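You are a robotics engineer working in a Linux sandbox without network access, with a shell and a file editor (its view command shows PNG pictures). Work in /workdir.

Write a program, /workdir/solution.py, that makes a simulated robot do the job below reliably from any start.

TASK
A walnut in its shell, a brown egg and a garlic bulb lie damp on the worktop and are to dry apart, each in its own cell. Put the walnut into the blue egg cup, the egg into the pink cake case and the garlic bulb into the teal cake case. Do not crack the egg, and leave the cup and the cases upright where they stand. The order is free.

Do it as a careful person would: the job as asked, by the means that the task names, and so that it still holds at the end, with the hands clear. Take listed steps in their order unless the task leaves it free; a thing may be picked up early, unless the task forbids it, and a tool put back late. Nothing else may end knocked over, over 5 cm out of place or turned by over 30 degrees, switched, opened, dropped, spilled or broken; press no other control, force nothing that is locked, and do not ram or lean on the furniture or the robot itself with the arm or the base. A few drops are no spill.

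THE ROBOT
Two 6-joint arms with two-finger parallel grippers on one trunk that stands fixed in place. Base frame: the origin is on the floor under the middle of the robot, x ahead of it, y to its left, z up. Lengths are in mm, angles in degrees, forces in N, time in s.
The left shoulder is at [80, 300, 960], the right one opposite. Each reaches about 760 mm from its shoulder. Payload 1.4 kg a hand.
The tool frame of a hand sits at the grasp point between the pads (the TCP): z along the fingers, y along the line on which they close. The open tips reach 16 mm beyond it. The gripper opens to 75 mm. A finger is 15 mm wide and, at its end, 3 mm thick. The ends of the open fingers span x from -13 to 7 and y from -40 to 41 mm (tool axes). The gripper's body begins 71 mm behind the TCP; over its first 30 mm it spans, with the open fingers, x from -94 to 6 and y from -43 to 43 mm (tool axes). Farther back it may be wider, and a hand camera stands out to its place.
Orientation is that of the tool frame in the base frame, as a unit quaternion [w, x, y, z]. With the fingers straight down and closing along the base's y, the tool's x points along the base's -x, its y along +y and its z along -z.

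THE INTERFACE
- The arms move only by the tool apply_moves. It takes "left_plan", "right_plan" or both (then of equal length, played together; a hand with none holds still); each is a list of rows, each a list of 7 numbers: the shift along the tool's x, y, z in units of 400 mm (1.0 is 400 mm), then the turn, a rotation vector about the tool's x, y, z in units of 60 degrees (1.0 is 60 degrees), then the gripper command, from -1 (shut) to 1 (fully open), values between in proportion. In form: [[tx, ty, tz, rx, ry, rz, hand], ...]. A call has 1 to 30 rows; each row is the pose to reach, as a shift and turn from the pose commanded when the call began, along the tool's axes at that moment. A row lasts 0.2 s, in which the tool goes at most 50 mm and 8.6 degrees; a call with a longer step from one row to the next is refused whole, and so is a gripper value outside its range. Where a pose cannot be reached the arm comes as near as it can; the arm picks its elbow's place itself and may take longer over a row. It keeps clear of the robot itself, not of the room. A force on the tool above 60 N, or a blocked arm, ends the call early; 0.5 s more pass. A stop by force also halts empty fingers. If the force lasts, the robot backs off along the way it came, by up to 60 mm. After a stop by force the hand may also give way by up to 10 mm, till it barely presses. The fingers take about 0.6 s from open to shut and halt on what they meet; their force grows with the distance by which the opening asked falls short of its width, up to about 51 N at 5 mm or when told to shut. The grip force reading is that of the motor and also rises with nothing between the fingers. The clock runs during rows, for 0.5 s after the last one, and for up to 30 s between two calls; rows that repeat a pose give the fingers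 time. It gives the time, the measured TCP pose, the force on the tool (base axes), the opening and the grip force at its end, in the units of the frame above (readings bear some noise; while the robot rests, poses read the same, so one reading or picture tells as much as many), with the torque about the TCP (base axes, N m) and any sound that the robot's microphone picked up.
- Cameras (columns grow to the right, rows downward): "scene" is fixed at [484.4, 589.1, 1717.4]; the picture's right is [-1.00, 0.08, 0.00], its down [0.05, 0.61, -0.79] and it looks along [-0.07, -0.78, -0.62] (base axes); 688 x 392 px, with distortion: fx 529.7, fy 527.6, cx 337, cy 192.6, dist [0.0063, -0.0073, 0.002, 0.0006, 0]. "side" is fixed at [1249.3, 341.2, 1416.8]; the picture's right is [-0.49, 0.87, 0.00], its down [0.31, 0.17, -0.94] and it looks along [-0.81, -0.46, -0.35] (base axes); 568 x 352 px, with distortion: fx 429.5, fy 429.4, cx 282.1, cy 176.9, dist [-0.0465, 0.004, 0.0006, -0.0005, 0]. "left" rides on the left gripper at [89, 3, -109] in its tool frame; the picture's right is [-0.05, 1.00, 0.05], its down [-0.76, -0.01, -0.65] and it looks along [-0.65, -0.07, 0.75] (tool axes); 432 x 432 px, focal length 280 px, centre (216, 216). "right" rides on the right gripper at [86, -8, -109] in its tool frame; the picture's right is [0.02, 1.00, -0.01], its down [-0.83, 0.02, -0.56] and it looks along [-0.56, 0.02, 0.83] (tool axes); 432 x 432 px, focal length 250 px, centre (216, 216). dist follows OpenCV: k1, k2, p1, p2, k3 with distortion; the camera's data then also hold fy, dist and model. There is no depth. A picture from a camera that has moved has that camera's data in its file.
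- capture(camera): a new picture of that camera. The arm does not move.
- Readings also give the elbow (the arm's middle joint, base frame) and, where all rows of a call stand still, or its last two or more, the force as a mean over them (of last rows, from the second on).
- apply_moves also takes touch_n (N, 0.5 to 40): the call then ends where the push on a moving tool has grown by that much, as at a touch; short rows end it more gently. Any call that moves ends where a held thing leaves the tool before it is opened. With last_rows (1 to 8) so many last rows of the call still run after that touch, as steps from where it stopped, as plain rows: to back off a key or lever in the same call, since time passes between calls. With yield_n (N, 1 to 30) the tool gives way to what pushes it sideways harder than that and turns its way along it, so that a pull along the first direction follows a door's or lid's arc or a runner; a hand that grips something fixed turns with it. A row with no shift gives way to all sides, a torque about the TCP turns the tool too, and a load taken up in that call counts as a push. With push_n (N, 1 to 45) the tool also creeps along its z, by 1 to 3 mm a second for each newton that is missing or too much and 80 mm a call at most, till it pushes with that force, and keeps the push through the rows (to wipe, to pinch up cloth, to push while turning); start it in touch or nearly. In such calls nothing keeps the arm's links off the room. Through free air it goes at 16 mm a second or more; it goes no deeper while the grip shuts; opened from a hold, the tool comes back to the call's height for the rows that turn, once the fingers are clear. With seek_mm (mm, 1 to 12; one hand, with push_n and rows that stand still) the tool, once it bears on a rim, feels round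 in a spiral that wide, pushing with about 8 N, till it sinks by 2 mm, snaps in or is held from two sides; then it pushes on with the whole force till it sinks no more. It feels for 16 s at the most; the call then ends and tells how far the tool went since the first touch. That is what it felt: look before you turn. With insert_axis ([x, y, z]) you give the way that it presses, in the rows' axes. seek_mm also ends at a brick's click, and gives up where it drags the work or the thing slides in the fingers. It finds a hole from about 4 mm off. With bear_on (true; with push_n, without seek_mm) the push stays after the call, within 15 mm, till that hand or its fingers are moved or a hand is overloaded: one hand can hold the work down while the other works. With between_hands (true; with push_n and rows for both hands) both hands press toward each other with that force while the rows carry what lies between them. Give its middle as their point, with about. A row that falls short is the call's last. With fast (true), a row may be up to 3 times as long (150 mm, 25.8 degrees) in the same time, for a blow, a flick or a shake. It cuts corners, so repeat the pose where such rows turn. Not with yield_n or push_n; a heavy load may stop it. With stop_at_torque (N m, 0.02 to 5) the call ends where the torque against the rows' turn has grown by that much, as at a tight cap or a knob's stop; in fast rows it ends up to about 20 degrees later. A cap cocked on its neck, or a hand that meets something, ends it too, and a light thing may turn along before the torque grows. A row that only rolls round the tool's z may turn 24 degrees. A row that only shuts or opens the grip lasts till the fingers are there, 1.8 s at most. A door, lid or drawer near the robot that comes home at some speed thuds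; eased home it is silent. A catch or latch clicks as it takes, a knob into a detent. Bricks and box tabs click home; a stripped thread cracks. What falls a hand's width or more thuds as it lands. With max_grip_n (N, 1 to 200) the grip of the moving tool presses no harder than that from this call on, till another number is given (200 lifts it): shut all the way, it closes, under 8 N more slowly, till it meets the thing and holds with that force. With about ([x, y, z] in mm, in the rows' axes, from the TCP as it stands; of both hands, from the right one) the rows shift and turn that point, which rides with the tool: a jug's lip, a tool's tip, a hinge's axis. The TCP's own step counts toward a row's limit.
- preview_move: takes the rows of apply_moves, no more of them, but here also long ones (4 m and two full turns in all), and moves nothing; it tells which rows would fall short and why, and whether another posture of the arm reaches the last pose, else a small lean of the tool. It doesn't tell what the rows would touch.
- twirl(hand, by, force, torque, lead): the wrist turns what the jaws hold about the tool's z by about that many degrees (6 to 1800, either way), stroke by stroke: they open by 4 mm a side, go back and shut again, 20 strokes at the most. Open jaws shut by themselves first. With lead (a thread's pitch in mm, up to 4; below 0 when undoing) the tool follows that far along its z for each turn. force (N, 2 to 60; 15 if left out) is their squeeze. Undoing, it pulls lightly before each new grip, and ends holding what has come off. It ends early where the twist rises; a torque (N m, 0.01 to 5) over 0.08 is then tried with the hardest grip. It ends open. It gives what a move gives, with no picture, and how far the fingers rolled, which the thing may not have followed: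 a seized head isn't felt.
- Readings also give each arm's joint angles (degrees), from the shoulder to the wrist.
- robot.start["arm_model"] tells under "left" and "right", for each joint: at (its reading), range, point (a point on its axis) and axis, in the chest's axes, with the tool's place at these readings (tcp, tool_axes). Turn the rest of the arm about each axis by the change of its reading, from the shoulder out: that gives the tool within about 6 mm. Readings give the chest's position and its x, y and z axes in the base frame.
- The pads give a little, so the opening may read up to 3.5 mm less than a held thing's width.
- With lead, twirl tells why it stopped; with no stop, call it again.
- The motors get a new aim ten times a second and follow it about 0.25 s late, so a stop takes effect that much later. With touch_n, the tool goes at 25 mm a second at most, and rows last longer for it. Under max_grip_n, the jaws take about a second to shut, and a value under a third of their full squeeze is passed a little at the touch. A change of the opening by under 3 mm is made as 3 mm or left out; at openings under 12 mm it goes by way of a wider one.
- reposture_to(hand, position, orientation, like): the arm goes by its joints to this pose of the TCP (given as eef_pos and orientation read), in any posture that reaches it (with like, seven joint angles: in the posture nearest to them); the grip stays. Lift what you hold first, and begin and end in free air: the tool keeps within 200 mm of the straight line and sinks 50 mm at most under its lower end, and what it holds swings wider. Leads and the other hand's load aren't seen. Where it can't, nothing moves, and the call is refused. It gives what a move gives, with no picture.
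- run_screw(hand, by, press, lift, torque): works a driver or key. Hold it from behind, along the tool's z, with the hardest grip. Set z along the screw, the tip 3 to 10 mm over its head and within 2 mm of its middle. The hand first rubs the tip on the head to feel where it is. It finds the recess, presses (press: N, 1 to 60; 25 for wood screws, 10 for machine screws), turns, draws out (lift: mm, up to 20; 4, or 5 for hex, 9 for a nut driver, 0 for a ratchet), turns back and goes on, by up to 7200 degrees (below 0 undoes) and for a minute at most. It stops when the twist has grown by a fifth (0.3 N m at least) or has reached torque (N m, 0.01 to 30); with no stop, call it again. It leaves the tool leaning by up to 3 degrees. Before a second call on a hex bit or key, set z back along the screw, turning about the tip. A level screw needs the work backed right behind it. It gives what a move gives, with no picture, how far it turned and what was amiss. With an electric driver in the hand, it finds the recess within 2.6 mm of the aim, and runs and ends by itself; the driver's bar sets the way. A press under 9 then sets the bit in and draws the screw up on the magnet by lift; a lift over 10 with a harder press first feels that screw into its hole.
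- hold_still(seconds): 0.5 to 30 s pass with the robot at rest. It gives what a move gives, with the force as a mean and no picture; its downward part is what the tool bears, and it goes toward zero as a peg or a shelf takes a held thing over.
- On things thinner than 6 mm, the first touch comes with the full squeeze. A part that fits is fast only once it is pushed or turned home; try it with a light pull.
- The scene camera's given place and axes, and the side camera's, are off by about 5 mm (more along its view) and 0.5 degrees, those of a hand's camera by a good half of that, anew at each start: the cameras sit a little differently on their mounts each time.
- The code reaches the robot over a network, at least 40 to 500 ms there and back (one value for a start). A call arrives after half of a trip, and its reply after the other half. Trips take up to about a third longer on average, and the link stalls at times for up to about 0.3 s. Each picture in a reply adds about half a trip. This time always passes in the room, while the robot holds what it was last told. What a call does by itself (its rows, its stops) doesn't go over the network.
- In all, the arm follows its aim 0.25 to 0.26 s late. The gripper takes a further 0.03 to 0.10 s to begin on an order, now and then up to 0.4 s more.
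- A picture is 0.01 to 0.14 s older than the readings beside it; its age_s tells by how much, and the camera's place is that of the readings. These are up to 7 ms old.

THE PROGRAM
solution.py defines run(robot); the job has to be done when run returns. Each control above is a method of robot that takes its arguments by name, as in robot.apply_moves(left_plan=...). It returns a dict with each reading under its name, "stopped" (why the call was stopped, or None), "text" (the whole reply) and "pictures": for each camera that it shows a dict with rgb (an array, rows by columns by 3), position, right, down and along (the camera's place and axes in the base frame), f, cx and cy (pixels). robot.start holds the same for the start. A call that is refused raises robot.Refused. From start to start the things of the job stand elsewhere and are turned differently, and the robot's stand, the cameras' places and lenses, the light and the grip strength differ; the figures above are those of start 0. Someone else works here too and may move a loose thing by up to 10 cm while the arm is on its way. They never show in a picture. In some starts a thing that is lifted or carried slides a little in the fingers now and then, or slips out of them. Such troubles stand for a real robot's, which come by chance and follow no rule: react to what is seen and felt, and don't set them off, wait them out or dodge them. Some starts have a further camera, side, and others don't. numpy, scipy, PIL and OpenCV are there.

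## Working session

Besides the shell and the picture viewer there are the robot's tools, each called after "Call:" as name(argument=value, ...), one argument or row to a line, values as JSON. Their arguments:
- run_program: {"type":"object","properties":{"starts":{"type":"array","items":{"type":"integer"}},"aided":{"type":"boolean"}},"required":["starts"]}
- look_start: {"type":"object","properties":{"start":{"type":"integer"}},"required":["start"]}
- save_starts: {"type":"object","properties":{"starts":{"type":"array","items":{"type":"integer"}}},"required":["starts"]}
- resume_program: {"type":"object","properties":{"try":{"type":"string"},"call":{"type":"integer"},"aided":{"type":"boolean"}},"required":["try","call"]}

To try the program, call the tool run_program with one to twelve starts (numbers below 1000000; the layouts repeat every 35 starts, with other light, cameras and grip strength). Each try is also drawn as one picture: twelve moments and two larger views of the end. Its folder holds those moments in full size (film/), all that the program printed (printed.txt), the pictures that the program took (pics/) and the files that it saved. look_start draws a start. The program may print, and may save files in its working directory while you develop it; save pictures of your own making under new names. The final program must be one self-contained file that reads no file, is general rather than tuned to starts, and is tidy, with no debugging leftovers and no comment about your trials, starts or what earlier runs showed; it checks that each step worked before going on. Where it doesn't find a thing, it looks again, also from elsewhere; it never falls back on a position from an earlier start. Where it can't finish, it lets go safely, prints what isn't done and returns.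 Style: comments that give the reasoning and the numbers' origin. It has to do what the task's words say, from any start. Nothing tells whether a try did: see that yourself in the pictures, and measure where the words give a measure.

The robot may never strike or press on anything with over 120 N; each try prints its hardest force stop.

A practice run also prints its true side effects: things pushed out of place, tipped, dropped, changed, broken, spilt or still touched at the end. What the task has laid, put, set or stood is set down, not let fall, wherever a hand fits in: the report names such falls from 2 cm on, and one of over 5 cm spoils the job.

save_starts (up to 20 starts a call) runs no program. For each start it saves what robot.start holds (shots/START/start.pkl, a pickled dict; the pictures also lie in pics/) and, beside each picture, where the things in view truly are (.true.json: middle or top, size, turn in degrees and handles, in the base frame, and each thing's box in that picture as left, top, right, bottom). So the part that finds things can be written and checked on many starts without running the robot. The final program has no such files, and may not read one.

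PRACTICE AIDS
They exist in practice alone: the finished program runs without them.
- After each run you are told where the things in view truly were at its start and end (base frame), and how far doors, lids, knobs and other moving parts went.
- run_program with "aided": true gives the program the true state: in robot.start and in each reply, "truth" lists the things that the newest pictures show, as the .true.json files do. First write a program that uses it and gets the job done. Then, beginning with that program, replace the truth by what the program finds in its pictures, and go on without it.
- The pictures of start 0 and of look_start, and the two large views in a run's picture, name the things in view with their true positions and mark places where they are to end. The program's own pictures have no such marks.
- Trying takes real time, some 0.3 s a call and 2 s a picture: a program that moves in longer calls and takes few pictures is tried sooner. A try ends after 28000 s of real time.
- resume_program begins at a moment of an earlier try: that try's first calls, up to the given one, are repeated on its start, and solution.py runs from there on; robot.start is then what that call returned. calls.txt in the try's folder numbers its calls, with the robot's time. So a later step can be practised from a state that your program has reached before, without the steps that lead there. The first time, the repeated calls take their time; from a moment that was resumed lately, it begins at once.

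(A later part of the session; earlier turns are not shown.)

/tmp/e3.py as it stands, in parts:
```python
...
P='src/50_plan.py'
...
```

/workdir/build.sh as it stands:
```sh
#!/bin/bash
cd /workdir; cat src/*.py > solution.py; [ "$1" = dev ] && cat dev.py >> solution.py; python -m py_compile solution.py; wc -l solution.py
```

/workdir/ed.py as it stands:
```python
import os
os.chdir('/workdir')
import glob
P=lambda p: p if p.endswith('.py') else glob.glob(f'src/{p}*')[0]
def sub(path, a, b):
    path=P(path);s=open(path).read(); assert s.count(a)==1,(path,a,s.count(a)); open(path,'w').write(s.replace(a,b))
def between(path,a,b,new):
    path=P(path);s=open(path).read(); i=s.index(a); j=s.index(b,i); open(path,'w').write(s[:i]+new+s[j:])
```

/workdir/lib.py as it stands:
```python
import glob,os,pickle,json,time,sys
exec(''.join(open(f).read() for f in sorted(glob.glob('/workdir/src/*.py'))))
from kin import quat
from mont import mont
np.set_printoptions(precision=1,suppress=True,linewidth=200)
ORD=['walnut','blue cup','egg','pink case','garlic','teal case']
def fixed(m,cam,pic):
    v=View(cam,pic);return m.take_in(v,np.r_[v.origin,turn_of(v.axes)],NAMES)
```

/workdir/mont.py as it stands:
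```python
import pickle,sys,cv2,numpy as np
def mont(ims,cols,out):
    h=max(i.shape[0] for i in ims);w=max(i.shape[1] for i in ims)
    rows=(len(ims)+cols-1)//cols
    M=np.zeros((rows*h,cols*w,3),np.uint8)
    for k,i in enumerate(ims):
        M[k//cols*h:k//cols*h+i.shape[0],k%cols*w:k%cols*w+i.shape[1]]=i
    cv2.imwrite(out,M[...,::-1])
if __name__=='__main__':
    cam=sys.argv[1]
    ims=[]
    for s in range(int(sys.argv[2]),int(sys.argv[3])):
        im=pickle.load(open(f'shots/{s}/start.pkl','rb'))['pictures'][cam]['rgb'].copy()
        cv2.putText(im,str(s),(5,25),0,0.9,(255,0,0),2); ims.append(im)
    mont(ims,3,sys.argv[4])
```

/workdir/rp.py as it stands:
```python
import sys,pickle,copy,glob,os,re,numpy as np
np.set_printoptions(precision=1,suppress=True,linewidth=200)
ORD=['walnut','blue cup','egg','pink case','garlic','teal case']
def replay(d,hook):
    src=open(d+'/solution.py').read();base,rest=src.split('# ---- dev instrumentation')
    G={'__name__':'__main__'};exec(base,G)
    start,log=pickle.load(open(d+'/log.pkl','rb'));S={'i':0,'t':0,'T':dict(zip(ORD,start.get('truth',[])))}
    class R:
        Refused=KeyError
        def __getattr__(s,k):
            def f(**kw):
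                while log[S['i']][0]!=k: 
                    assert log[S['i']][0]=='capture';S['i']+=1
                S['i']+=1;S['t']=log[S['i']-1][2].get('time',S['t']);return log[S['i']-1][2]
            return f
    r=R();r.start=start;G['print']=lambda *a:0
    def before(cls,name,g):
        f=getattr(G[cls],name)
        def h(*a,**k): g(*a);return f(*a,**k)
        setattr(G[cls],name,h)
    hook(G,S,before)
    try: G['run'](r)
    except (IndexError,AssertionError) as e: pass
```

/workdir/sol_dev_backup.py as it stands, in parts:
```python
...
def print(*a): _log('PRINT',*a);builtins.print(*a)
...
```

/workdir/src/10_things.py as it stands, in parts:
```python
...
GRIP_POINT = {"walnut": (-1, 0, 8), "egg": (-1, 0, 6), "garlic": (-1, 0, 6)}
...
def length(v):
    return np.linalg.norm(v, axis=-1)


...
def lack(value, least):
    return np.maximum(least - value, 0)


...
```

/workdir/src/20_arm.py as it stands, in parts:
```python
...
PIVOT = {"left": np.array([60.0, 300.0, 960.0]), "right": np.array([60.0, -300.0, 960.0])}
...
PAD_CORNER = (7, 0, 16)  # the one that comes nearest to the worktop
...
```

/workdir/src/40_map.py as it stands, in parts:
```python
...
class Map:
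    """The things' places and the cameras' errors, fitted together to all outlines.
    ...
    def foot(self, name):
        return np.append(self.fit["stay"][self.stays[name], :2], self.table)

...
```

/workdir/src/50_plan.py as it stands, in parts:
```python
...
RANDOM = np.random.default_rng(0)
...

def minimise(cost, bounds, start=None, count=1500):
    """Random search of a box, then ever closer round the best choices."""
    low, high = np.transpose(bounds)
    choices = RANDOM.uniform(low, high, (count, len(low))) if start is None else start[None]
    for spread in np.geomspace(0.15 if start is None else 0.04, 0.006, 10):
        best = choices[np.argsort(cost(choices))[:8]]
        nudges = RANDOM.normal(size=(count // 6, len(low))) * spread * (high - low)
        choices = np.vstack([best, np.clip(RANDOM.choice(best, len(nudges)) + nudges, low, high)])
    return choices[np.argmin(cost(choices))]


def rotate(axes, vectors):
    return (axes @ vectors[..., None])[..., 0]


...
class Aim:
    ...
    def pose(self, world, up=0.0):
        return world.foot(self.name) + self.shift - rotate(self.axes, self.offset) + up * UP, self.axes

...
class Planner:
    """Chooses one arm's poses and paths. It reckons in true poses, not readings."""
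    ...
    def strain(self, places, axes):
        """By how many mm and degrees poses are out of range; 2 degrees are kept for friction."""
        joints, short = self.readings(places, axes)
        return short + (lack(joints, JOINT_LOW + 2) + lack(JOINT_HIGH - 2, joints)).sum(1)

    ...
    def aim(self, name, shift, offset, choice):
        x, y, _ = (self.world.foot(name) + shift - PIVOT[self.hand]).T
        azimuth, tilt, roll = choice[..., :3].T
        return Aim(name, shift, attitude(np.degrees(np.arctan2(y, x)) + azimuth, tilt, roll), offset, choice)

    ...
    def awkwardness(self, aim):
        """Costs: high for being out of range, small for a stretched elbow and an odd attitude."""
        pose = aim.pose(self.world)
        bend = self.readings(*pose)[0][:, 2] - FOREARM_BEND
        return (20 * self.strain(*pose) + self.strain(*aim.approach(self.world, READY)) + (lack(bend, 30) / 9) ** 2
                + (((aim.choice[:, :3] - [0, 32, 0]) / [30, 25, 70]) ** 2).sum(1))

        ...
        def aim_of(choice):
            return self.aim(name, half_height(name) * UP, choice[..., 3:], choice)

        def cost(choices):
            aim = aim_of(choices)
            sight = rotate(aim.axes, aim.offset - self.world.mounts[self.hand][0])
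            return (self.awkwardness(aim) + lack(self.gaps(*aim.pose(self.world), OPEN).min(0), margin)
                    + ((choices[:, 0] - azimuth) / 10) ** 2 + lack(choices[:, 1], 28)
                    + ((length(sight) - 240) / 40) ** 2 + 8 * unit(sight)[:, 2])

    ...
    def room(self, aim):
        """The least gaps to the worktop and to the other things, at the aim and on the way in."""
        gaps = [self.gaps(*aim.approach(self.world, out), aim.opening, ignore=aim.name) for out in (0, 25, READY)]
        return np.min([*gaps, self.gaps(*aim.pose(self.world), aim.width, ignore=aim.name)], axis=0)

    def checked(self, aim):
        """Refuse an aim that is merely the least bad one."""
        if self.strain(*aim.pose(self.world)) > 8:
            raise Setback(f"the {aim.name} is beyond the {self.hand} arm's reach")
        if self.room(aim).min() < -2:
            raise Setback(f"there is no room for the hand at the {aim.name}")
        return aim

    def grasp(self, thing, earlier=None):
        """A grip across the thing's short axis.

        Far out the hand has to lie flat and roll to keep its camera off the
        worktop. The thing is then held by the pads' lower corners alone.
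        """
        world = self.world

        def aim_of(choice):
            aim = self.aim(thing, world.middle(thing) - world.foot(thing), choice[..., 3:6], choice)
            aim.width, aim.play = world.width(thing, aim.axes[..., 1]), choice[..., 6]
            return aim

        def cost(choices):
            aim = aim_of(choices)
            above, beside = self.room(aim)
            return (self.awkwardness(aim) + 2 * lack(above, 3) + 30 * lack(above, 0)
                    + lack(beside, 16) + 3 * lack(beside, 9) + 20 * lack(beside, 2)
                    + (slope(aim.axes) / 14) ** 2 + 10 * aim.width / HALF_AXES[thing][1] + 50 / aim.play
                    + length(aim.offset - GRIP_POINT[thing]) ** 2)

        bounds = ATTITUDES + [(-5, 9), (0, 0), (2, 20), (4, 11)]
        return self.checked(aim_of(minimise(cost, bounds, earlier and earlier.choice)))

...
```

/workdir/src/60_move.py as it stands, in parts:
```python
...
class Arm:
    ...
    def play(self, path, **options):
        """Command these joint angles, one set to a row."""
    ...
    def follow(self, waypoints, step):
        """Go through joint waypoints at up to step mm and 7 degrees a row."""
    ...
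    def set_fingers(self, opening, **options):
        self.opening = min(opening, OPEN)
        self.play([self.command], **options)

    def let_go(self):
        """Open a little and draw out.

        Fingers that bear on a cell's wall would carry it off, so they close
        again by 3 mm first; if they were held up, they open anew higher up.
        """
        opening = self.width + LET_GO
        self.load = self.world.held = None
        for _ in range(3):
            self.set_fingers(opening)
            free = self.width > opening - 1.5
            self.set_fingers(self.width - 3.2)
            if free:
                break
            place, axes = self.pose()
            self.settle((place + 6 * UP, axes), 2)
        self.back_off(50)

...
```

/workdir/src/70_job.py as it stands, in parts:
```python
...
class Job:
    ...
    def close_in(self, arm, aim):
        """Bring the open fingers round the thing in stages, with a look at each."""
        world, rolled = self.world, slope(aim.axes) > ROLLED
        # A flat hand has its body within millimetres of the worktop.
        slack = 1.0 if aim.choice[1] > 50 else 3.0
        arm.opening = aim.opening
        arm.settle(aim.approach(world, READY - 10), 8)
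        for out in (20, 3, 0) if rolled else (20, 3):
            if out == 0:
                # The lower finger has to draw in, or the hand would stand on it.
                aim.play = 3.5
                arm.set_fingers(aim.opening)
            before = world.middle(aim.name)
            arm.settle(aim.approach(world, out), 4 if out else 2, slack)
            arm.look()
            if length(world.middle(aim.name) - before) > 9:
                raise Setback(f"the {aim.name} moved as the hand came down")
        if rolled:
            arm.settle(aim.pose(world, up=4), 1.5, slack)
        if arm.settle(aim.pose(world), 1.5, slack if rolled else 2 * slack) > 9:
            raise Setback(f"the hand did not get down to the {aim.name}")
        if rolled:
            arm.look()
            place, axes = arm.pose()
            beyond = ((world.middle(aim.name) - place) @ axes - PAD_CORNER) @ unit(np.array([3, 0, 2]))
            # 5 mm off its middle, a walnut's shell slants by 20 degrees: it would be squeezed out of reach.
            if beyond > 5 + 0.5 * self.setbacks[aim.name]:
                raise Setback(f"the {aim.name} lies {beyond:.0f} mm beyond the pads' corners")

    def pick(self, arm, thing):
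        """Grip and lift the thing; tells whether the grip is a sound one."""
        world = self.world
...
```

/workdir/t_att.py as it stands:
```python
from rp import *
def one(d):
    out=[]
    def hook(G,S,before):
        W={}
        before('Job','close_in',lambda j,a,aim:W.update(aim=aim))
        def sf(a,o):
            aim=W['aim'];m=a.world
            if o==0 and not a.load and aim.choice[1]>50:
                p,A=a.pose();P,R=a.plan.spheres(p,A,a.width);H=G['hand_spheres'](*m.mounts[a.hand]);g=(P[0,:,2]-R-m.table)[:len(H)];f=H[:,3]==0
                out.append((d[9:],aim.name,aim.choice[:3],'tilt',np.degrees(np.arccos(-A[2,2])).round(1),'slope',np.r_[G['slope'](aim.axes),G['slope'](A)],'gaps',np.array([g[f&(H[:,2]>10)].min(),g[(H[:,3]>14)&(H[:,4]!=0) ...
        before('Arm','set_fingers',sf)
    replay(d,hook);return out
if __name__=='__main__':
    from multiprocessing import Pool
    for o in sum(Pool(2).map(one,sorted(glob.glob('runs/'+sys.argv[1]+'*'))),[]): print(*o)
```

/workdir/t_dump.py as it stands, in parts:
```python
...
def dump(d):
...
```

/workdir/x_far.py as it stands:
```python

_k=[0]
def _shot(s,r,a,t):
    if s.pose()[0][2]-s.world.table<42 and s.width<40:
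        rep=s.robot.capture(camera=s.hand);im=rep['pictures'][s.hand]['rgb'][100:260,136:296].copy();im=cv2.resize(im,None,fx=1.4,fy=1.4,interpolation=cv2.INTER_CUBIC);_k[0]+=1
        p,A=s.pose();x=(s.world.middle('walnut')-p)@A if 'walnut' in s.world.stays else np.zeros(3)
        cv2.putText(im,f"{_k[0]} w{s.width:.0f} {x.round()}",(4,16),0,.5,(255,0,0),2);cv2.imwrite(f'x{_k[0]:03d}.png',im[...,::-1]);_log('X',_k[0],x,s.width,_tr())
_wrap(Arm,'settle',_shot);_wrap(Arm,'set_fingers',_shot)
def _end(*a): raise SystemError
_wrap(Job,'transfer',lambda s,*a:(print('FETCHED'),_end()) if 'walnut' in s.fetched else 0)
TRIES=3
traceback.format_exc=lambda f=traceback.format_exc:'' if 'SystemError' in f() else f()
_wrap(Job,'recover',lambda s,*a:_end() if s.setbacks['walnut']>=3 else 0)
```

Call:
run_program(
  starts=[16,51,86,121,156],
  aided=true,
)

```text
start 16: the program ran to its end; ended at 77 s after 54 calls; force stops 0; side effects: none; picture: runs/028_start16/film.png
truly, at the start (base frame, mm): walnut middle [796.0, -49.0, 915.0], turned 3.0 degrees; egg cup middle [736.0, 15.0, 924.0], turned 175.0 degrees; egg middle [716.0, -125.0, 921.0], turned -41.0 degrees; silicone cake case middle [538.0, -129.0, 916.0], turned -150.0 degrees; garlic middle [586.0, -316.0, 920.0], turned -136.0 degrees; silicone cake case middle [789.0, -308.0, 916.0], turned 178.0 degrees; dishwasher start button middle [424.0, -383.0, 763.0], slid to -0.0 (shut 0.0, open 2.0); dishwasher program dial middle [411.0, -133.0, 769.0], turned to 0.0 degrees (shut 0.0, open 240.0); checked tea towel middle [450.0, 237.0, 591.0], its own corners [[451.0, 334.0, 345.0], [459.0, 141.0, 337.0], [459.0, 133.0, 521.0], [456.0, 331.0, 519.0]], 4% lying open; right sink cupboard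 door middle [519.0, 350.0, 492.0], turned to 0.0 degrees (shut 0.0, open 80.0); dishwasher door middle [459.0, -217.0, 459.0], turned to -0.0 degrees (shut 0.0, open 88.0)
truly, at the end (base frame, mm): walnut middle [796.0, -49.0, 915.0], turned 3.0 degrees; egg cup middle [736.0, 15.0, 924.0], turned 175.0 degrees; egg middle [646.0, -184.0, 920.0], turned -50.0 degrees; silicone cake case middle [538.0, -129.0, 916.0], turned -150.0 degrees; garlic middle [586.0, -316.0, 920.0], turned -136.0 degrees; silicone cake case middle [789.0, -308.0, 916.0], turned 178.0 degrees; dishwasher start button middle [424.0, -383.0, 763.0], slid to -0.0 (shut 0.0, open 2.0); dishwasher program dial middle [411.0, -133.0, 769.0], turned to 0.0 degrees (shut 0.0, open 240.0); dishwasher power button middle [418.0, -33.0, 763.0], slid to -0.0 (shut 0.0, open 2.0)
truly, parts that move: dishwasher start button slides from 0 (shut) to 2 (open) mm: -0 at the start, -0 to -0 on the way, -0 at the end; dishwasher program dial turns from 0 (shut) to 240 (open) degrees: 0 at the start, 0 to 0 on the way, 0 at the end; right sink cupboard door turns from 0 (shut) to 80 (open) degrees: 0 at the start, 0 to 0 on the way, 0 at the end; dishwasher door turns from 0 (shut) to 88 (open) degrees: -0 at the start, -0 to -0 on the way, -0 at the end; dishwasher power button slides from 0 (shut) to 2 (open) mm: -0 at the start, -0 to -0 on the way, -0 at the end
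Setback: there is no room for the hand at the walnut.
Setback: there is no room for the hand at the walnut.
Setback: there is no room for the hand at the walnut.

start 51: the program ran to its end; ended at 102 s after 89 calls; force stops 0; side effects: none; picture: runs/028_start51/film.png
truly, at the start (base frame, mm): walnut middle [796.0, -49.0, 915.0], turned 3.0 degrees; egg cup middle [736.0, 15.0, 924.0], turned 175.0 degrees; egg middle [716.0, -125.0, 921.0], turned -41.0 degrees; silicone cake case middle [538.0, -129.0, 916.0], turned -150.0 degrees; garlic middle [586.0, -316.0, 920.0], turned -136.0 degrees; silicone cake case middle [789.0, -308.0, 916.0], turned 178.0 degrees; dishwasher start button middle [424.0, -383.0, 763.0], slid to -0.0 (shut 0.0, open 2.0); dishwasher program dial middle [411.0, -133.0, 769.0], turned to 0.0 degrees (shut 0.0, open 240.0); checked tea towel middle [450.0, 237.0, 591.0], its own corners [[451.0, 334.0, 345.0], [459.0, 141.0, 337.0], [459.0, 133.0, 521.0], [456.0, 331.0, 519.0]], 4% lying open; right sink cupboard door middle [519.0, 350.0, 492.0], turned to 0.0 degrees (shut 0.0, open 80.0); dishwasher door middle [459.0, -217.0, 459.0], turned to -0.0 degrees (shut 0.0, open 88.0)
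truly, at the end (base frame, mm): walnut middle [813.0, -46.0, 916.0], turned 22.0 degrees; egg cup middle [736.0, 15.0, 924.0], turned 175.0 degrees; egg middle [619.0, -200.0, 920.0], turned -77.0 degrees; silicone cake case middle [538.0, -129.0, 916.0], turned -150.0 degrees; garlic middle [586.0, -316.0, 920.0], turned -136.0 degrees; silicone cake case middle [789.0, -308.0, 916.0], turned 178.0 degrees; dishwasher start button middle [424.0, -383.0, 763.0], slid to -0.0 (shut 0.0, open 2.0); dishwasher program dial middle [411.0, -133.0, 769.0], turned to 0.0 degrees (shut 0.0, open 240.0); dishwasher power button middle [418.0, -33.0, 763.0], slid to -0.0 (shut 0.0, open 2.0)
truly, parts that move: dishwasher start button slides from 0 (shut) to 2 (open) mm: -0 at the start, -0 to -0 on the way, -0 at the end; dishwasher program dial turns from 0 (shut) to 240 (open) degrees: 0 at the start, 0 to 0 on the way, 0 at the end; right sink cupboard door turns from 0 (shut) to 80 (open) degrees: 0 at the start, 0 to 0 on the way, 0 at the end; dishwasher door turns from 0 (shut) to 88 (open) degrees: -0 at the start, -0 to -0 on the way, -0 at the end; dishwasher power button slides from 0 (shut) to 2 (open) mm: -0 at the start, -0 to -0 on the way, -0 at the end
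Setback: there is no room for the hand at the walnut.
Setback: the fingers shut to 0 mm on the walnut, not to 29.
Setback: the walnut is beyond the right arm's reach.

start 86: the program ran to its end; ended at 111 s after 67 calls; force stops 0; side effects: none; picture: runs/028_start86/film.png
truly, at the start (base frame, mm): walnut middle [796.0, -49.0, 915.0], turned 3.0 degrees; egg cup middle [736.0, 15.0, 924.0], turned 175.0 degrees; egg middle [716.0, -125.0, 921.0], turned -41.0 degrees; silicone cake case middle [538.0, -129.0, 916.0], turned -150.0 degrees; garlic middle [586.0, -316.0, 920.0], turned -136.0 degrees; silicone cake case middle [789.0, -308.0, 916.0], turned 178.0 degrees; dishwasher start button middle [424.0, -383.0, 763.0], slid to -0.0 (shut 0.0, open 2.0); dishwasher program dial middle [411.0, -133.0, 769.0], turned to 0.0 degrees (shut 0.0, open 240.0); checked tea towel middle [450.0, 237.0, 591.0], its own corners [[451.0, 334.0, 345.0], [459.0, 141.0, 337.0], [459.0, 133.0, 521.0], [456.0, 331.0, 519.0]], 4% lying open; right sink cupboard door middle [519.0, 350.0, 492.0], turned to 0.0 degrees (shut 0.0, open 80.0); dishwasher door middle [459.0, -217.0, 459.0], turned to -0.0 degrees (shut 0.0, open 88.0)
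truly, at the end (base frame, mm): walnut middle [796.0, -49.0, 915.0], turned 3.0 degrees; egg cup middle [736.0, 15.0, 924.0], turned 175.0 degrees; egg middle [632.0, -194.0, 920.0], turned -67.0 degrees; silicone cake case middle [538.0, -129.0, 916.0], turned -150.0 degrees; garlic middle [586.0, -316.0, 920.0], turned -136.0 degrees; silicone cake case middle [789.0, -308.0, 916.0], turned 178.0 degrees; dishwasher start button middle [424.0, -383.0, 763.0], slid to -0.0 (shut 0.0, open 2.0); dishwasher program dial middle [411.0, -133.0, 769.0], turned to 0.0 degrees (shut 0.0, open 240.0); dishwasher power button middle [418.0, -33.0, 763.0], slid to -0.0 (shut 0.0, open 2.0)
truly, parts that move: dishwasher start button slides from 0 (shut) to 2 (open) mm: -0 at the start, -0 to -0 on the way, -0 at the end; dishwasher program dial turns from 0 (shut) to 240 (open) degrees: 0 at the start, 0 to 0 on the way, 0 at the end; right sink cupboard door turns from 0 (shut) to 80 (open) degrees: 0 at the start, 0 to 0 on the way, 0 at the end; dishwasher door turns from 0 (shut) to 88 (open) degrees: -0 at the start, -0 to -0 on the way, -0 at the end; dishwasher power button slides from 0 (shut) to 2 (open) mm: -0 at the start, -0 to -0 on the way, -0 at the end
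Setback: there is no room for the hand at the walnut.
Setback: there is no room for the hand at the walnut.
Setback: there is no room for the hand at the walnut.

start 121: the program ran to its end; ended at 129 s after 96 calls; force stops 0; side effects: none; picture: runs/028_start121/film.png
truly, at the start (base frame, mm): walnut middle [796.0, -49.0, 915.0], turned 3.0 degrees; egg cup middle [736.0, 15.0, 924.0], turned 175.0 degrees; egg middle [716.0, -125.0, 921.0], turned -41.0 degrees; silicone cake case middle [538.0, -129.0, 916.0], turned -150.0 degrees; garlic middle [586.0, -316.0, 920.0], turned -136.0 degrees; silicone cake case middle [789.0, -308.0, 916.0], turned 178.0 degrees; dishwasher start button middle [424.0, -383.0, 763.0], slid to -0.0 (shut 0.0, open 2.0); dishwasher program dial middle [411.0, -133.0, 769.0], turned to 0.0 degrees (shut 0.0, open 240.0); checked tea towel middle [450.0, 237.0, 591.0], its own corners [[451.0, 334.0, 345.0], [459.0, 141.0, 337.0], [459.0, 133.0, 521.0], [456.0, 331.0, 519.0]], 4% lying open; right sink cupboard door middle [519.0, 350.0, 492.0], turned to 0.0 degrees (shut 0.0, open 80.0); dishwasher door middle [459.0, -217.0, 459.0], turned to -0.0 degrees (shut 0.0, open 88.0)
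truly, at the end (base frame, mm): walnut middle [801.0, -35.0, 916.0], turned -6.0 degrees; egg cup middle [736.0, 15.0, 924.0], turned 175.0 degrees; egg middle [602.0, -197.0, 920.0], turned -96.0 degrees; silicone cake case middle [538.0, -129.0, 916.0], turned -150.0 degrees; garlic middle [586.0, -316.0, 920.0], turned -136.0 degrees; silicone cake case middle [789.0, -308.0, 916.0], turned 178.0 degrees; dishwasher start button middle [424.0, -383.0, 763.0], slid to -0.0 (shut 0.0, open 2.0); dishwasher program dial middle [411.0, -133.0, 769.0], turned to 0.0 degrees (shut 0.0, open 240.0); dishwasher power button middle [418.0, -33.0, 763.0], slid to -0.0 (shut 0.0, open 2.0)
truly, parts that move: dishwasher start button slides from 0 (shut) to 2 (open) mm: -0 at the start, -0 to -0 on the way, -0 at the end; dishwasher program dial turns from 0 (shut) to 240 (open) degrees: 0 at the start, 0 to 0 on the way, 0 at the end; right sink cupboard door turns from 0 (shut) to 80 (open) degrees: 0 at the start, 0 to 0 on the way, 0 at the end; dishwasher door turns from 0 (shut) to 88 (open) degrees: -0 at the start, -0 to -0 on the way, -0 at the end; dishwasher power button slides from 0 (shut) to 2 (open) mm: -0 at the start, -0 to -0 on the way, -0 at the end
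Setback: there is no room for the hand at the walnut.
Setback: there is no room for the hand at the walnut.
Setback: the fingers shut to 0 mm on the walnut, not to 29.

start 156: the program ran to its end; ended at 80 s after 56 calls; force stops 0; side effects: none; picture: runs/028_start156/film.png
truly, at the start (base frame, mm): walnut middle [796.0, -49.0, 915.0], turned 3.0 degrees; egg cup middle [736.0, 15.0, 924.0], turned 175.0 degrees; egg middle [716.0, -125.0, 921.0], turned -41.0 degrees; silicone cake case middle [538.0, -129.0, 916.0], turned -150.0 degrees; garlic middle [586.0, -316.0, 920.0], turned -136.0 degrees; silicone cake case middle [789.0, -308.0, 916.0], turned 178.0 degrees; dishwasher start button middle [424.0, -383.0, 763.0], slid to -0.0 (shut 0.0, open 2.0); dishwasher program dial middle [411.0, -133.0, 769.0], turned to 0.0 degrees (shut 0.0, open 240.0); checked tea towel middle [450.0, 237.0, 591.0], its own corners [[451.0, 334.0, 345.0], [459.0, 141.0, 337.0], [459.0, 133.0, 521.0], [456.0, 331.0, 519.0]], 4% lying open; right sink cupboard door middle [519.0, 350.0, 492.0], turned to 0.0 degrees (shut 0.0, open 80.0); dishwasher door middle [459.0, -217.0, 459.0], turned to -0.0 degrees (shut 0.0, open 88.0)
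truly, at the end (base frame, mm): walnut middle [796.0, -49.0, 915.0], turned 3.0 degrees; egg cup middle [736.0, 15.0, 924.0], turned 175.0 degrees; egg middle [605.0, -202.0, 921.0], turned -79.0 degrees; silicone cake case middle [538.0, -129.0, 916.0], turned -150.0 degrees; garlic middle [586.0, -316.0, 920.0], turned -136.0 degrees; silicone cake case middle [789.0, -308.0, 916.0], turned 178.0 degrees; dishwasher start button middle [424.0, -383.0, 763.0], slid to -0.0 (shut 0.0, open 2.0); dishwasher program dial middle [411.0, -133.0, 769.0], turned to 0.0 degrees (shut 0.0, open 240.0); dishwasher power button middle [418.0, -33.0, 763.0], slid to -0.0 (shut 0.0, open 2.0)
truly, parts that move: dishwasher start button slides from 0 (shut) to 2 (open) mm: -0 at the start, -0 to -0 on the way, -0 at the end; dishwasher program dial turns from 0 (shut) to 240 (open) degrees: 0 at the start, 0 to 0 on the way, 0 at the end; right sink cupboard door turns from 0 (shut) to 80 (open) degrees: 0 at the start, 0 to 0 on the way, 0 at the end; dishwasher door turns from 0 (shut) to 88 (open) degrees: -0 at the start, -0 to -0 on the way, -0 at the end; dishwasher power button slides from 0 (shut) to 2 (open) mm: -0 at the start, -0 to -0 on the way, -0 at the end
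Setback: there is no room for the hand at the walnut.
Setback: there is no room for the hand at the walnut.
Setback: there is no room for the hand at the walnut.
```

```bash
cd /workdir && OMP_NUM_THREADS=1 python t_att.py 028 | sed 's/  */ /g' | grep walnut
```

```text
(no output)
```

```bash
cd /workdir && for s in 51 121; do grep -E "grasp walnut|X |PRINT|lnut@" runs/028_start$s/out.txt | sed 's/ q \[.*//; s/table [0-9.]* \[[^]]*\]//; s/array//g; s/  */ /g; s/PLAN grasp walnut//' | grep -v "0. 0. 0." | cut -c1-130 | head -14; done; cat > t_gs.py <<'E'
from rp import *
def one(d):
    out=[]
    def hook(G,S,before):
        def g(p,th,e=None):
            if th=='walnut' and e is None and not out: out.append((d,copy.deepcopy(p.world.__dict__)));raise IndexError
        before('Planner','grasp',g)
    replay(d,hook);return out
if __name__=='__main__':
    from multiprocessing import Pool
    pickle.dump(sum(Pool(2).map(one,sorted(glob.glob('runs/028*')+glob.glob('runs/025*'))),[]),open('gs.pkl','wb'))
E
cat > t_gs2.py <<'E'
from lib import *
Planner.checked=lambda s,a:a
for d,D in pickle.load(open('gs.pkl','rb')):
    m=Map();m.__dict__=D;P=Planner(m,'right');print(d,m.foot('egg')[:2],length((m.foot('walnut')-PIVOT['right'])[:2]).round(),m.mounts['right'][0])
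    for k in range(int(sys.argv[1])):
        t=time.time();g=P.grasp('walnut');print('   ',g.choice,P.strain(*g.pose(m)),P.room(g).T,round(time.time()-t,1))
E
export OMP_NUM_THREADS=1; python t_gs.py; python t_gs2.py 3
```

```text
43  right r 780 [-16.9 69.6 89.9 0.6 0. 19.5 11. ] slope 70 w 28.8 strain [0.] gaps [-1.6 13.9]
51 PRINT Setback: there is no room for the hand at the walnut.
64  right r 780 [ 13. 69.7 -90. 0.5 0. 19.3 6.7] slope 70 w 28.6 strain [-0.] gaps [-1.6 13.5]
66  right r 780 [ 12.7 69.7 -90. 0.5 0. 19.2 6.8] slope 70 w 28.6 strain [0.] gaps [-1.6 13.5]
72 X 1 [ 0. 2.7 51. ] 36.3 
74 X 2 [ 0.9 0.1 38.3] 36.3 
76 settle err [-0.8 -0.7 0.7] Fz 1.3 lnut@801,-46,14/1
76 X 3 [ 0.3 4.2 21.9] 36.3 
78 X 4 [ 0.5 2.5 19.6] 36.3 
81 fingers (0,) 0.0 46.4 tcp [777.6 -53.9 18.3] lnut@813,-46,15/31
81 X 5 [ 3. -3.4 22. ] 0.0 
81 PRINT Setback: the fingers shut to 0 mm on the walnut, not to 29.
82 X 6 [ 3. -3.7 21.9] 12.0 
85 X 7 [ 4.2 -5. 73.6] 12.0 
49  right r 780 [-14.6 69. 90. 1.4 0. 18.8 10.4] slope 69 w 28.8 strain [0.] gaps [-1.7 15. ]
57 PRINT Setback: there is no room for the hand at the walnut.
71  right r 780 [ 13.7 69.3 -90.2 1.4 0. 18. 7.1] slope 69 w 28.7 strain [0.] gaps [-2. 13.8]
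73 PRINT Setback: there is no room for the hand at the walnut.
93  right r 780 [-13. 73.6 64. 4.9 0. 17.4 10.5] slope 60 w 28.5 strain [0.1] gaps [-1.7 20.2]
100  right r 780 [-14.1 73.6 64. 4.8 0. 17.3 10.6] slope 60 w 28.6 strain [0.] gaps [-1.8 20.1]
108 X 1 [27. 2.2 33.8] 35.7 
110 X 2 [15.9 -0.9 24.4] 35.7 
113 settle err [-0.3 -1.2 1.6] Fz 0.7 lnut@797,-48,14/1
113 X 3 [ 8.2 -4.3 19.2] 35.7 
115 settle err [ 0.3 -0.4 5.1] Fz 1.3 lnut@798,-48,14/2
115 X 4 [ 7.4 -4.6 18.3] 35.7 
118 fingers (0,) 0.2 0.0 tcp [780.5 -53.8 23.4] lnut@802,-35,15/35
118 X 5 [ 8.1 -0.5 19.2] 0.2 
runs/025_start121 [ 624.6 -199.5] 781.0 [  75.9   -3.1 -109. ]
    [-16.4  69.8  89.8   1.1   0.   19.5   7.7] [0.] [[-1.6 13.4]] 0.1
    [ 14.3  69.7 -89.8   0.8   0.   19.1   9.7] [0.] [[-1.6 13.4]] 0.1
    [ 12.5  69.7 -90.1  -0.    0.   19.    6.6] [0.2] [[-1.7 13.2]] 0.1
runs/025_start16 [ 635.7 -193.1] 777.0 [  78.9   -1.9 -107.4]
    [ 13.2  69.9 -89.9   0.8   0.   20.    8.8] [1.7] [[-1.5 12.5]] 0.1
    [ 14.   69.8 -90.    3.7   0.   19.9   7.9] [1.2] [[-1.4 13.4]] 0.1
    [-16.7  69.8  90.    2.2   0.   19.6   8.5] [2.2] [[-1.6  9. ]] 0.1
runs/025_start51 [ 619.5 -201. ] 781.0 [  79.6   -6.6 -110.7]
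    [ 14.   69.6 -90.2   1.2   0.   16.5  10.2] [0.] [[-2.5 13. ]] 0.1
    [ 15.   69.1 -89.9   1.5   0.   17.5  10. ] [0.] [[-2.1 14.7]] 0.1
    [ 14.   69.9 -89.7  -0.3   0.   16.3  10.9] [0.] [[-2.7 12.5]] 0.1
runs/025_start66 [ 577.2 -246.3] 738.0 [  75.7   -7.  -110.6]
    [   9.6   52.6 -110.9   -2.9    0.    16.1   10.5] [0.] [[-0.1 36.8]] 0.1
    [  8.8  65.2 -38.2   3.5   0.   12.1   9.6] [0.] [[-0.  34.9]] 0.1
    [  4.1  65.3 -38.4   3.6   0.   12.1  10.6] [0.] [[ 0.  42.2]] 0.1
runs/025_start86 [ 619.2 -201.2] 780.0 [  79.    -4.5 -111.9]
    [-14.9  69.7  90.    0.7   0.   16.9   9. ] [0.] [[-2.4 13.3]] 0.1
    [ 12.3  69.5 -89.9   1.3   0.   17.    9.9] [0.] [[-2.3 13.8]] 0.1
    [-13.2  69.4  89.9  -0.5   0.   17.6   7.3] [0.] [[-2.2 14.2]] 0.1
runs/028_start121 [ 606.1 -198.4] 780.0 [  75.9   -3.1 -109. ]
    [ 13.3  69.3 -90.1  -0.7   0.   18.2   7.9] [0.] [[-1.9 14. ]] 0.1
    [ 12.1  69.8 -89.8   1.7   0.   16.6   8.8] [0.] [[-2.5 12.6]] 0.1
    [-13.6  69.7  89.8  -0.7   0.   17.2   4.6] [0.1] [[-2.4 12.9]] 0.1
runs/028_start156 [ 619.  -204.3] 778.0 [  83.4   -3.4 -107. ]
    [-12.9  70.8  90.    1.6   0.   20.    6.2] [0.] [[-2.9 10.7]] 0.1
    [ 14.6  69.9 -90.   -0.9   0.   18.9   9.1] [4.] [[-1.8 12.8]] 0.1
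    [ 13.9  70.5 -90.1   3.8   0.   20.    9.7] [0.2] [[-2.4 11.5]] 0.1
runs/028_start16 [ 642.3 -184.7] 777.0 [  78.9   -1.9 -107.4]
    [ 14.   71.1 -87.4   3.6   0.   20.   10.1] [0.] [[-2.9 10.9]] 0.1
    [ 12.6  71.  -89.    1.5   0.   20.    6.8] [0.] [[-3. 11.]] 0.1
    [ 12.2  70.9 -89.9   1.    0.   20.    7.8] [0.1] [[-2.9  9.1]] 0.1
runs/028_start51 [ 620.1 -198.4] 780.0 [  79.5   -6.6 -110.7]
    [ 13.8  69.7 -90.1  -0.    0.   18.8   5.3] [0.] [[-1.7 13.3]] 0.1
    [ 11.3  69.8 -89.9  -2.3   0.   19.1   6.1] [0.] [[-1.7 13.2]] 0.1
    [ 14.2  70.  -89.4   0.8   0.   18.1  11. ] [0.] [[-2.1 12.9]] 0.1
runs/028_start86 [ 632.3 -194. ] 780.0 [  79.    -4.5 -111.8]
    [-15.8  69.9  90.1  -1.2   0.   16.4   8.6] [0.5] [[-2.8 12.6]] 0.1
    [-16.8  69.7  90.1   1.1   0.   16.6   5. ] [0.] [[-2.6 13. ]] 0.1
    [ 14.7  68.9 -90.5   2.4   0.   17.8   7.9] [0.] [[-2.  15.3]] 0.1
```

```bash
cd /workdir && python - <<'E'
from ed import *
between('50','def minimise','def rotate','''def minimise(cost, bounds, start=None, rounds=1):
    """Random search of a box, then ever closer round the best choices; the best of some rounds."""
    low, high = np.transpose(bounds)
    found = []
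    for _ in range(rounds):
        choices = RANDOM.uniform(low, high, (1500, len(low))) if start is None else start[None]
        for spread in np.geomspace(0.15 if start is None else 0.04, 0.003, 12):
            best = choices[np.argsort(cost(choices))[:8]]
            nudges = RANDOM.normal(size=(250, len(low))) * spread * (high - low)
            choices = np.vstack([best, np.clip(RANDOM.choice(best, len(nudges)) + nudges, low, high)])
        found.append(choices[np.argmin(cost(choices))])
    return found[np.argmin(cost(np.array(found)))]


''')
sub('50','''            return (self.awkwardness(aim) + 2 * lack(above, 3) + 30 * lack(above, 0)
''','''            astray = length(aim.offset - GRIP_POINT[thing])
            return (self.awkwardness(aim) + 2 * lack(above, 3) + 60 * lack(above, 0)
''')
sub('50','''+ length(aim.offset - GRIP_POINT[thing]) ** 2)''','''+ astray ** 2 - lack(4, astray) ** 2 + lack(PAD_CORNER[2], aim.offset[:, 2]) ** 2)''')
sub('50','''(4, 11)]
        return self.checked(aim_of(minimise(cost, bounds, earlier and earlier.choice)))''','''(4, 11)]
        return self.checked(aim_of(minimise(cost, bounds, earlier and earlier.choice, rounds=6)))''')
sub('60','''    def let_go(self):''','''    def scoop(self, width):
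        """Narrow the fingers of a rolled hand to width, with the lower tip kept on the worktop.

        A tip that rose would roll the thing away before the upper pad got there.
        So shoulder and wrist lean on it with about 3 N and get time to follow.
        """
        self.play([self.joints + [0, 1.5, 0.4, 2.0, 0, 0]])
        while self.opening > width + 1:
            self.set_fingers(self.opening - 3.1, max_grip_n=7)

    def let_go(self):''')
sub('70','''mm beyond the pads' corners")
''','''mm beyond the pads' corners")
            if arm.plan.room(aim)[0] < 2:
                arm.scoop(aim.width)
''')
E
python t_gs2.py 1
```

```text
runs/025_start121 [ 624.6 -199.5] 781.0 [  75.9   -3.1 -109. ]
    [-15.5  73.7  64.4   8.4   0.   19.4  10.5] [0.] [[-0.  20.9]] 1.0
runs/025_start16 [ 635.7 -193.1] 777.0 [  78.9   -1.9 -107.4]
    [-15.2  73.9  64.7   9.    0.   20.    9.7] [1.8] [[-0.  10.6]] 1.0
runs/025_start51 [ 619.5 -201. ] 781.0 [  79.6   -6.6 -110.7]
    [ 19.1  74.2 -61.1   9.    0.   17.9   8. ] [0.] [[0.  9.6]] 1.0
runs/025_start66 [ 577.2 -246.3] 738.0 [  75.7   -7.  -110.6]
    [  7.7  65.1 -37.9   3.4   0.   12.3  10.8] [0.] [[ 0.  36.7]] 0.9
runs/025_start86 [ 619.2 -201.2] 780.0 [  79.    -4.5 -111.9]
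    [-14.   73.3  64.4   8.7   0.   18.3   8.1] [-0.] [[ 0.  22.6]] 1.1
runs/028_start121 [ 606.1 -198.4] 780.0 [  75.9   -3.1 -109. ]
    [-15.9  73.6  64.    9.    0.   17.9   8.1] [0.] [[ 0.1 21.8]] 1.0
runs/028_start156 [ 619.  -204.3] 778.0 [  83.4   -3.4 -107. ]
    [-14.4  73.4  66.8   9.    0.   20.    8.2] [3.] [[ 0.  20.8]] 1.0
runs/028_start16 [ 642.3 -184.7] 777.0 [  78.9   -1.9 -107.4]
    [-14.9  73.9  64.7   8.9   0.   20.    5.8] [3.] [[0.  9.7]] 1.1
runs/028_start51 [ 620.1 -198.4] 780.0 [  79.5   -6.6 -110.7]
    [-14.3  73.2  66.7   8.9   0.   19.2   9.5] [0.] [[ 0.  20.4]] 1.1
runs/028_start86 [ 632.3 -194. ] 780.0 [  79.    -4.5 -111.8]
    [-13.2  73.3  64.8   8.9   0.   18.    7.3] [0.] [[ 0. 19.]] 1.0
```

```bash
cd /workdir && ./build.sh dev; cat x_far.py >> solution.py
```

```text
1472 solution.py
```

Call:
run_program(
  starts=[16,51,86,121],
  aided=true,
)

```text
start 16: the program ran to its end; ended at 87 s after 84 calls; force stops 0; side effects: none; picture: runs/029_start16/film.png
truly, at the start (base frame, mm): walnut middle [796.0, -49.0, 915.0], turned 3.0 degrees; egg cup middle [736.0, 15.0, 924.0], turned 175.0 degrees; egg middle [716.0, -125.0, 921.0], turned -41.0 degrees; silicone cake case middle [538.0, -129.0, 916.0], turned -150.0 degrees; garlic middle [586.0, -316.0, 920.0], turned -136.0 degrees; silicone cake case middle [789.0, -308.0, 916.0], turned 178.0 degrees; dishwasher start button middle [424.0, -383.0, 763.0], slid to -0.0 (shut 0.0, open 2.0); dishwasher program dial middle [411.0, -133.0, 769.0], turned to 0.0 degrees (shut 0.0, open 240.0); checked tea towel middle [450.0, 237.0, 591.0], its own corners [[451.0, 334.0, 345.0], [459.0, 141.0, 337.0], [459.0, 133.0, 521.0], [456.0, 331.0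, 519.0]], 4% lying open; right sink cupboard door middle [519.0, 350.0, 492.0], turned to 0.0 degrees (shut 0.0, open 80.0); dishwasher door middle [459.0, -217.0, 459.0], turned to -0.0 degrees (shut 0.0, open 88.0)
truly, at the end (base frame, mm): walnut middle [597.0, -49.0, 916.0], turned 95.0 degrees; egg cup middle [736.0, 15.0, 924.0], turned 175.0 degrees; egg middle [625.0, -191.0, 920.0], turned -73.0 degrees; silicone cake case middle [538.0, -129.0, 916.0], turned -150.0 degrees; garlic middle [586.0, -316.0, 920.0], turned -136.0 degrees; silicone cake case middle [789.0, -308.0, 916.0], turned 178.0 degrees
truly, parts that move: dishwasher start button slides from 0 (shut) to 2 (open) mm: -0 at the start, -0 to -0 on the way, -0 at the end; dishwasher program dial turns from 0 (shut) to 240 (open) degrees: 0 at the start, 0 to 0 on the way, 0 at the end; right sink cupboard door turns from 0 (shut) to 80 (open) degrees: 0 at the start, 0 to 0 on the way, 0 at the end; dishwasher door turns from 0 (shut) to 88 (open) degrees: -0 at the start, -0 to -0 on the way, -0 at the end
FETCHED

start 51: the program ran to its end; ended at 92 s after 88 calls; force stops 0; side effects: none; picture: runs/029_start51/film.png
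truly, at the start (base frame, mm): walnut middle [796.0, -49.0, 915.0], turned 3.0 degrees; egg cup middle [736.0, 15.0, 924.0], turned 175.0 degrees; egg middle [716.0, -125.0, 921.0], turned -41.0 degrees; silicone cake case middle [538.0, -129.0, 916.0], turned -150.0 degrees; garlic middle [586.0, -316.0, 920.0], turned -136.0 degrees; silicone cake case middle [789.0, -308.0, 916.0], turned 178.0 degrees; dishwasher start button middle [424.0, -383.0, 763.0], slid to -0.0 (shut 0.0, open 2.0); dishwasher program dial middle [411.0, -133.0, 769.0], turned to 0.0 degrees (shut 0.0, open 240.0); checked tea towel middle [450.0, 237.0, 591.0], its own corners [[451.0, 334.0, 345.0], [459.0, 141.0, 337.0], [459.0, 133.0, 521.0], [456.0, 331.0, 519.0]], 4% lying open; right sink cupboard door middle [519.0, 350.0, 492.0], turned to 0.0 degrees (shut 0.0, open 80.0); dishwasher door middle [459.0, -217.0, 459.0], turned to -0.0 degrees (shut 0.0, open 88.0)
truly, at the end (base frame, mm): walnut middle [570.0, -36.0, 912.0], turned 15.0 degrees; egg cup middle [736.0, 15.0, 924.0], turned 175.0 degrees; egg middle [626.0, -195.0, 920.0], turned -71.0 degrees; silicone cake case middle [538.0, -129.0, 916.0], turned -150.0 degrees; garlic middle [586.0, -316.0, 920.0], turned -136.0 degrees; silicone cake case middle [789.0, -308.0, 916.0], turned 178.0 degrees; dishwasher program dial middle [411.0, -133.0, 769.0], turned to 0.0 degrees (shut 0.0, open 240.0); dishwasher start button middle [424.0, -383.0, 763.0], slid to -0.0 (shut 0.0, open 2.0)
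truly, parts that move: dishwasher start button slides from 0 (shut) to 2 (open) mm: -0 at the start, -0 to -0 on the way, -0 at the end; dishwasher program dial turns from 0 (shut) to 240 (open) degrees: 0 at the start, 0 to 0 on the way, 0 at the end; right sink cupboard door turns from 0 (shut) to 80 (open) degrees: 0 at the start, 0 to 0 on the way, 0 at the end; dishwasher door turns from 0 (shut) to 88 (open) degrees: -0 at the start, -0 to -0 on the way, -0 at the end
FETCHED

start 86: the program ran to its end; ended at 159 s after 118 calls; force stops 0; side effects: none; picture: runs/029_start86/film.png
truly, at the start (base frame, mm): walnut middle [796.0, -49.0, 915.0], turned 3.0 degrees; egg cup middle [736.0, 15.0, 924.0], turned 175.0 degrees; egg middle [716.0, -125.0, 921.0], turned -41.0 degrees; silicone cake case middle [538.0, -129.0, 916.0], turned -150.0 degrees; garlic middle [586.0, -316.0, 920.0], turned -136.0 degrees; silicone cake case middle [789.0, -308.0, 916.0], turned 178.0 degrees; dishwasher start button middle [424.0, -383.0, 763.0], slid to -0.0 (shut 0.0, open 2.0); dishwasher program dial middle [411.0, -133.0, 769.0], turned to 0.0 degrees (shut 0.0, open 240.0); checked tea towel middle [450.0, 237.0, 591.0], its own corners [[451.0, 334.0, 345.0], [459.0, 141.0, 337.0], [459.0, 133.0, 521.0], [456.0, 331.0, 519.0]], 4% lying open; right sink cupboard door middle [519.0, 350.0, 492.0], turned to 0.0 degrees (shut 0.0, open 80.0); dishwasher door middle [459.0, -217.0, 459.0], turned to -0.0 degrees (shut 0.0, open 88.0)
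truly, at the end (base frame, mm): walnut middle [803.0, -37.0, 915.0], turned -1.0 degrees; egg cup middle [736.0, 15.0, 924.0], turned 175.0 degrees; egg middle [605.0, -199.0, 921.0], turned -66.0 degrees; silicone cake case middle [538.0, -129.0, 916.0], turned -150.0 degrees; garlic middle [586.0, -316.0, 920.0], turned -136.0 degrees; silicone cake case middle [789.0, -308.0, 916.0], turned 178.0 degrees; dishwasher start button middle [424.0, -383.0, 763.0], slid to -0.0 (shut 0.0, open 2.0); dishwasher program dial middle [411.0, -133.0, 769.0], turned to 0.0 degrees (shut 0.0, open 240.0); dishwasher power button middle [418.0, -33.0, 763.0], slid to -0.0 (shut 0.0, open 2.0)
truly, parts that move: dishwasher start button slides from 0 (shut) to 2 (open) mm: -0 at the start, -0 to -0 on the way, -0 at the end; dishwasher program dial turns from 0 (shut) to 240 (open) degrees: 0 at the start, 0 to 0 on the way, 0 at the end; right sink cupboard door turns from 0 (shut) to 80 (open) degrees: 0 at the start, 0 to 0 on the way, 0 at the end; dishwasher door turns from 0 (shut) to 88 (open) degrees: -0 at the start, -0 to -0 on the way, -0 at the end; dishwasher power button slides from 0 (shut) to 2 (open) mm: -0 at the start, -0 to -0 on the way, -0 at the end
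Setback: the fingers shut to 0 mm on the walnut, not to 29.
Setback: the walnut is beyond the right arm's reach.
Setback: the walnut lies 8 mm beyond the pads' corners.

start 121: the program ran to its end; ended at 182 s after 163 calls; force stops 0; side effects: none; picture: runs/029_start121/film.png
truly, at the start (base frame, mm): walnut middle [796.0, -49.0, 915.0], turned 3.0 degrees; egg cup middle [736.0, 15.0, 924.0], turned 175.0 degrees; egg middle [716.0, -125.0, 921.0], turned -41.0 degrees; silicone cake case middle [538.0, -129.0, 916.0], turned -150.0 degrees; garlic middle [586.0, -316.0, 920.0], turned -136.0 degrees; silicone cake case middle [789.0, -308.0, 916.0], turned 178.0 degrees; dishwasher start button middle [424.0, -383.0, 763.0], slid to -0.0 (shut 0.0, open 2.0); dishwasher program dial middle [411.0, -133.0, 769.0], turned to 0.0 degrees (shut 0.0, open 240.0); checked tea towel middle [450.0, 237.0, 591.0], its own corners [[451.0, 334.0, 345.0], [459.0, 141.0, 337.0], [459.0, 133.0, 521.0], [456.0, 331.0, 519.0]], 4% lying open; right sink cupboard door middle [519.0, 350.0, 492.0], turned to 0.0 degrees (shut 0.0, open 80.0); dishwasher door middle [459.0, -217.0, 459.0], turned to -0.0 degrees (shut 0.0, open 88.0)
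truly, at the end (base frame, mm): walnut middle [814.0, -38.0, 915.0], turned 21.0 degrees; egg cup middle [736.0, 15.0, 924.0], turned 175.0 degrees; egg middle [615.0, -203.0, 920.0], turned -76.0 degrees; silicone cake case middle [538.0, -129.0, 916.0], turned -150.0 degrees; garlic middle [586.0, -316.0, 920.0], turned -136.0 degrees; silicone cake case middle [789.0, -308.0, 916.0], turned 178.0 degrees; dishwasher start button middle [424.0, -383.0, 763.0], slid to -0.0 (shut 0.0, open 2.0); dishwasher program dial middle [411.0, -133.0, 769.0], turned to 0.0 degrees (shut 0.0, open 240.0); dishwasher power button middle [418.0, -33.0, 763.0], slid to -0.0 (shut 0.0, open 2.0)
truly, parts that move: dishwasher start button slides from 0 (shut) to 2 (open) mm: -0 at the start, -0 to -0 on the way, -0 at the end; dishwasher program dial turns from 0 (shut) to 240 (open) degrees: 0 at the start, 0 to 0 on the way, 0 at the end; right sink cupboard door turns from 0 (shut) to 80 (open) degrees: 0 at the start, 0 to 0 on the way, 0 at the end; dishwasher door turns from 0 (shut) to 88 (open) degrees: -0 at the start, -0 to -0 on the way, -0 at the end; dishwasher power button slides from 0 (shut) to 2 (open) mm: -0 at the start, -0 to -0 on the way, -0 at the end
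Setback: the fingers shut to 0 mm on the walnut, not to 29.
Setback: the walnut lies 7 mm beyond the pads' corners.
Setback: the fingers shut to 0 mm on the walnut, not to 29.
```

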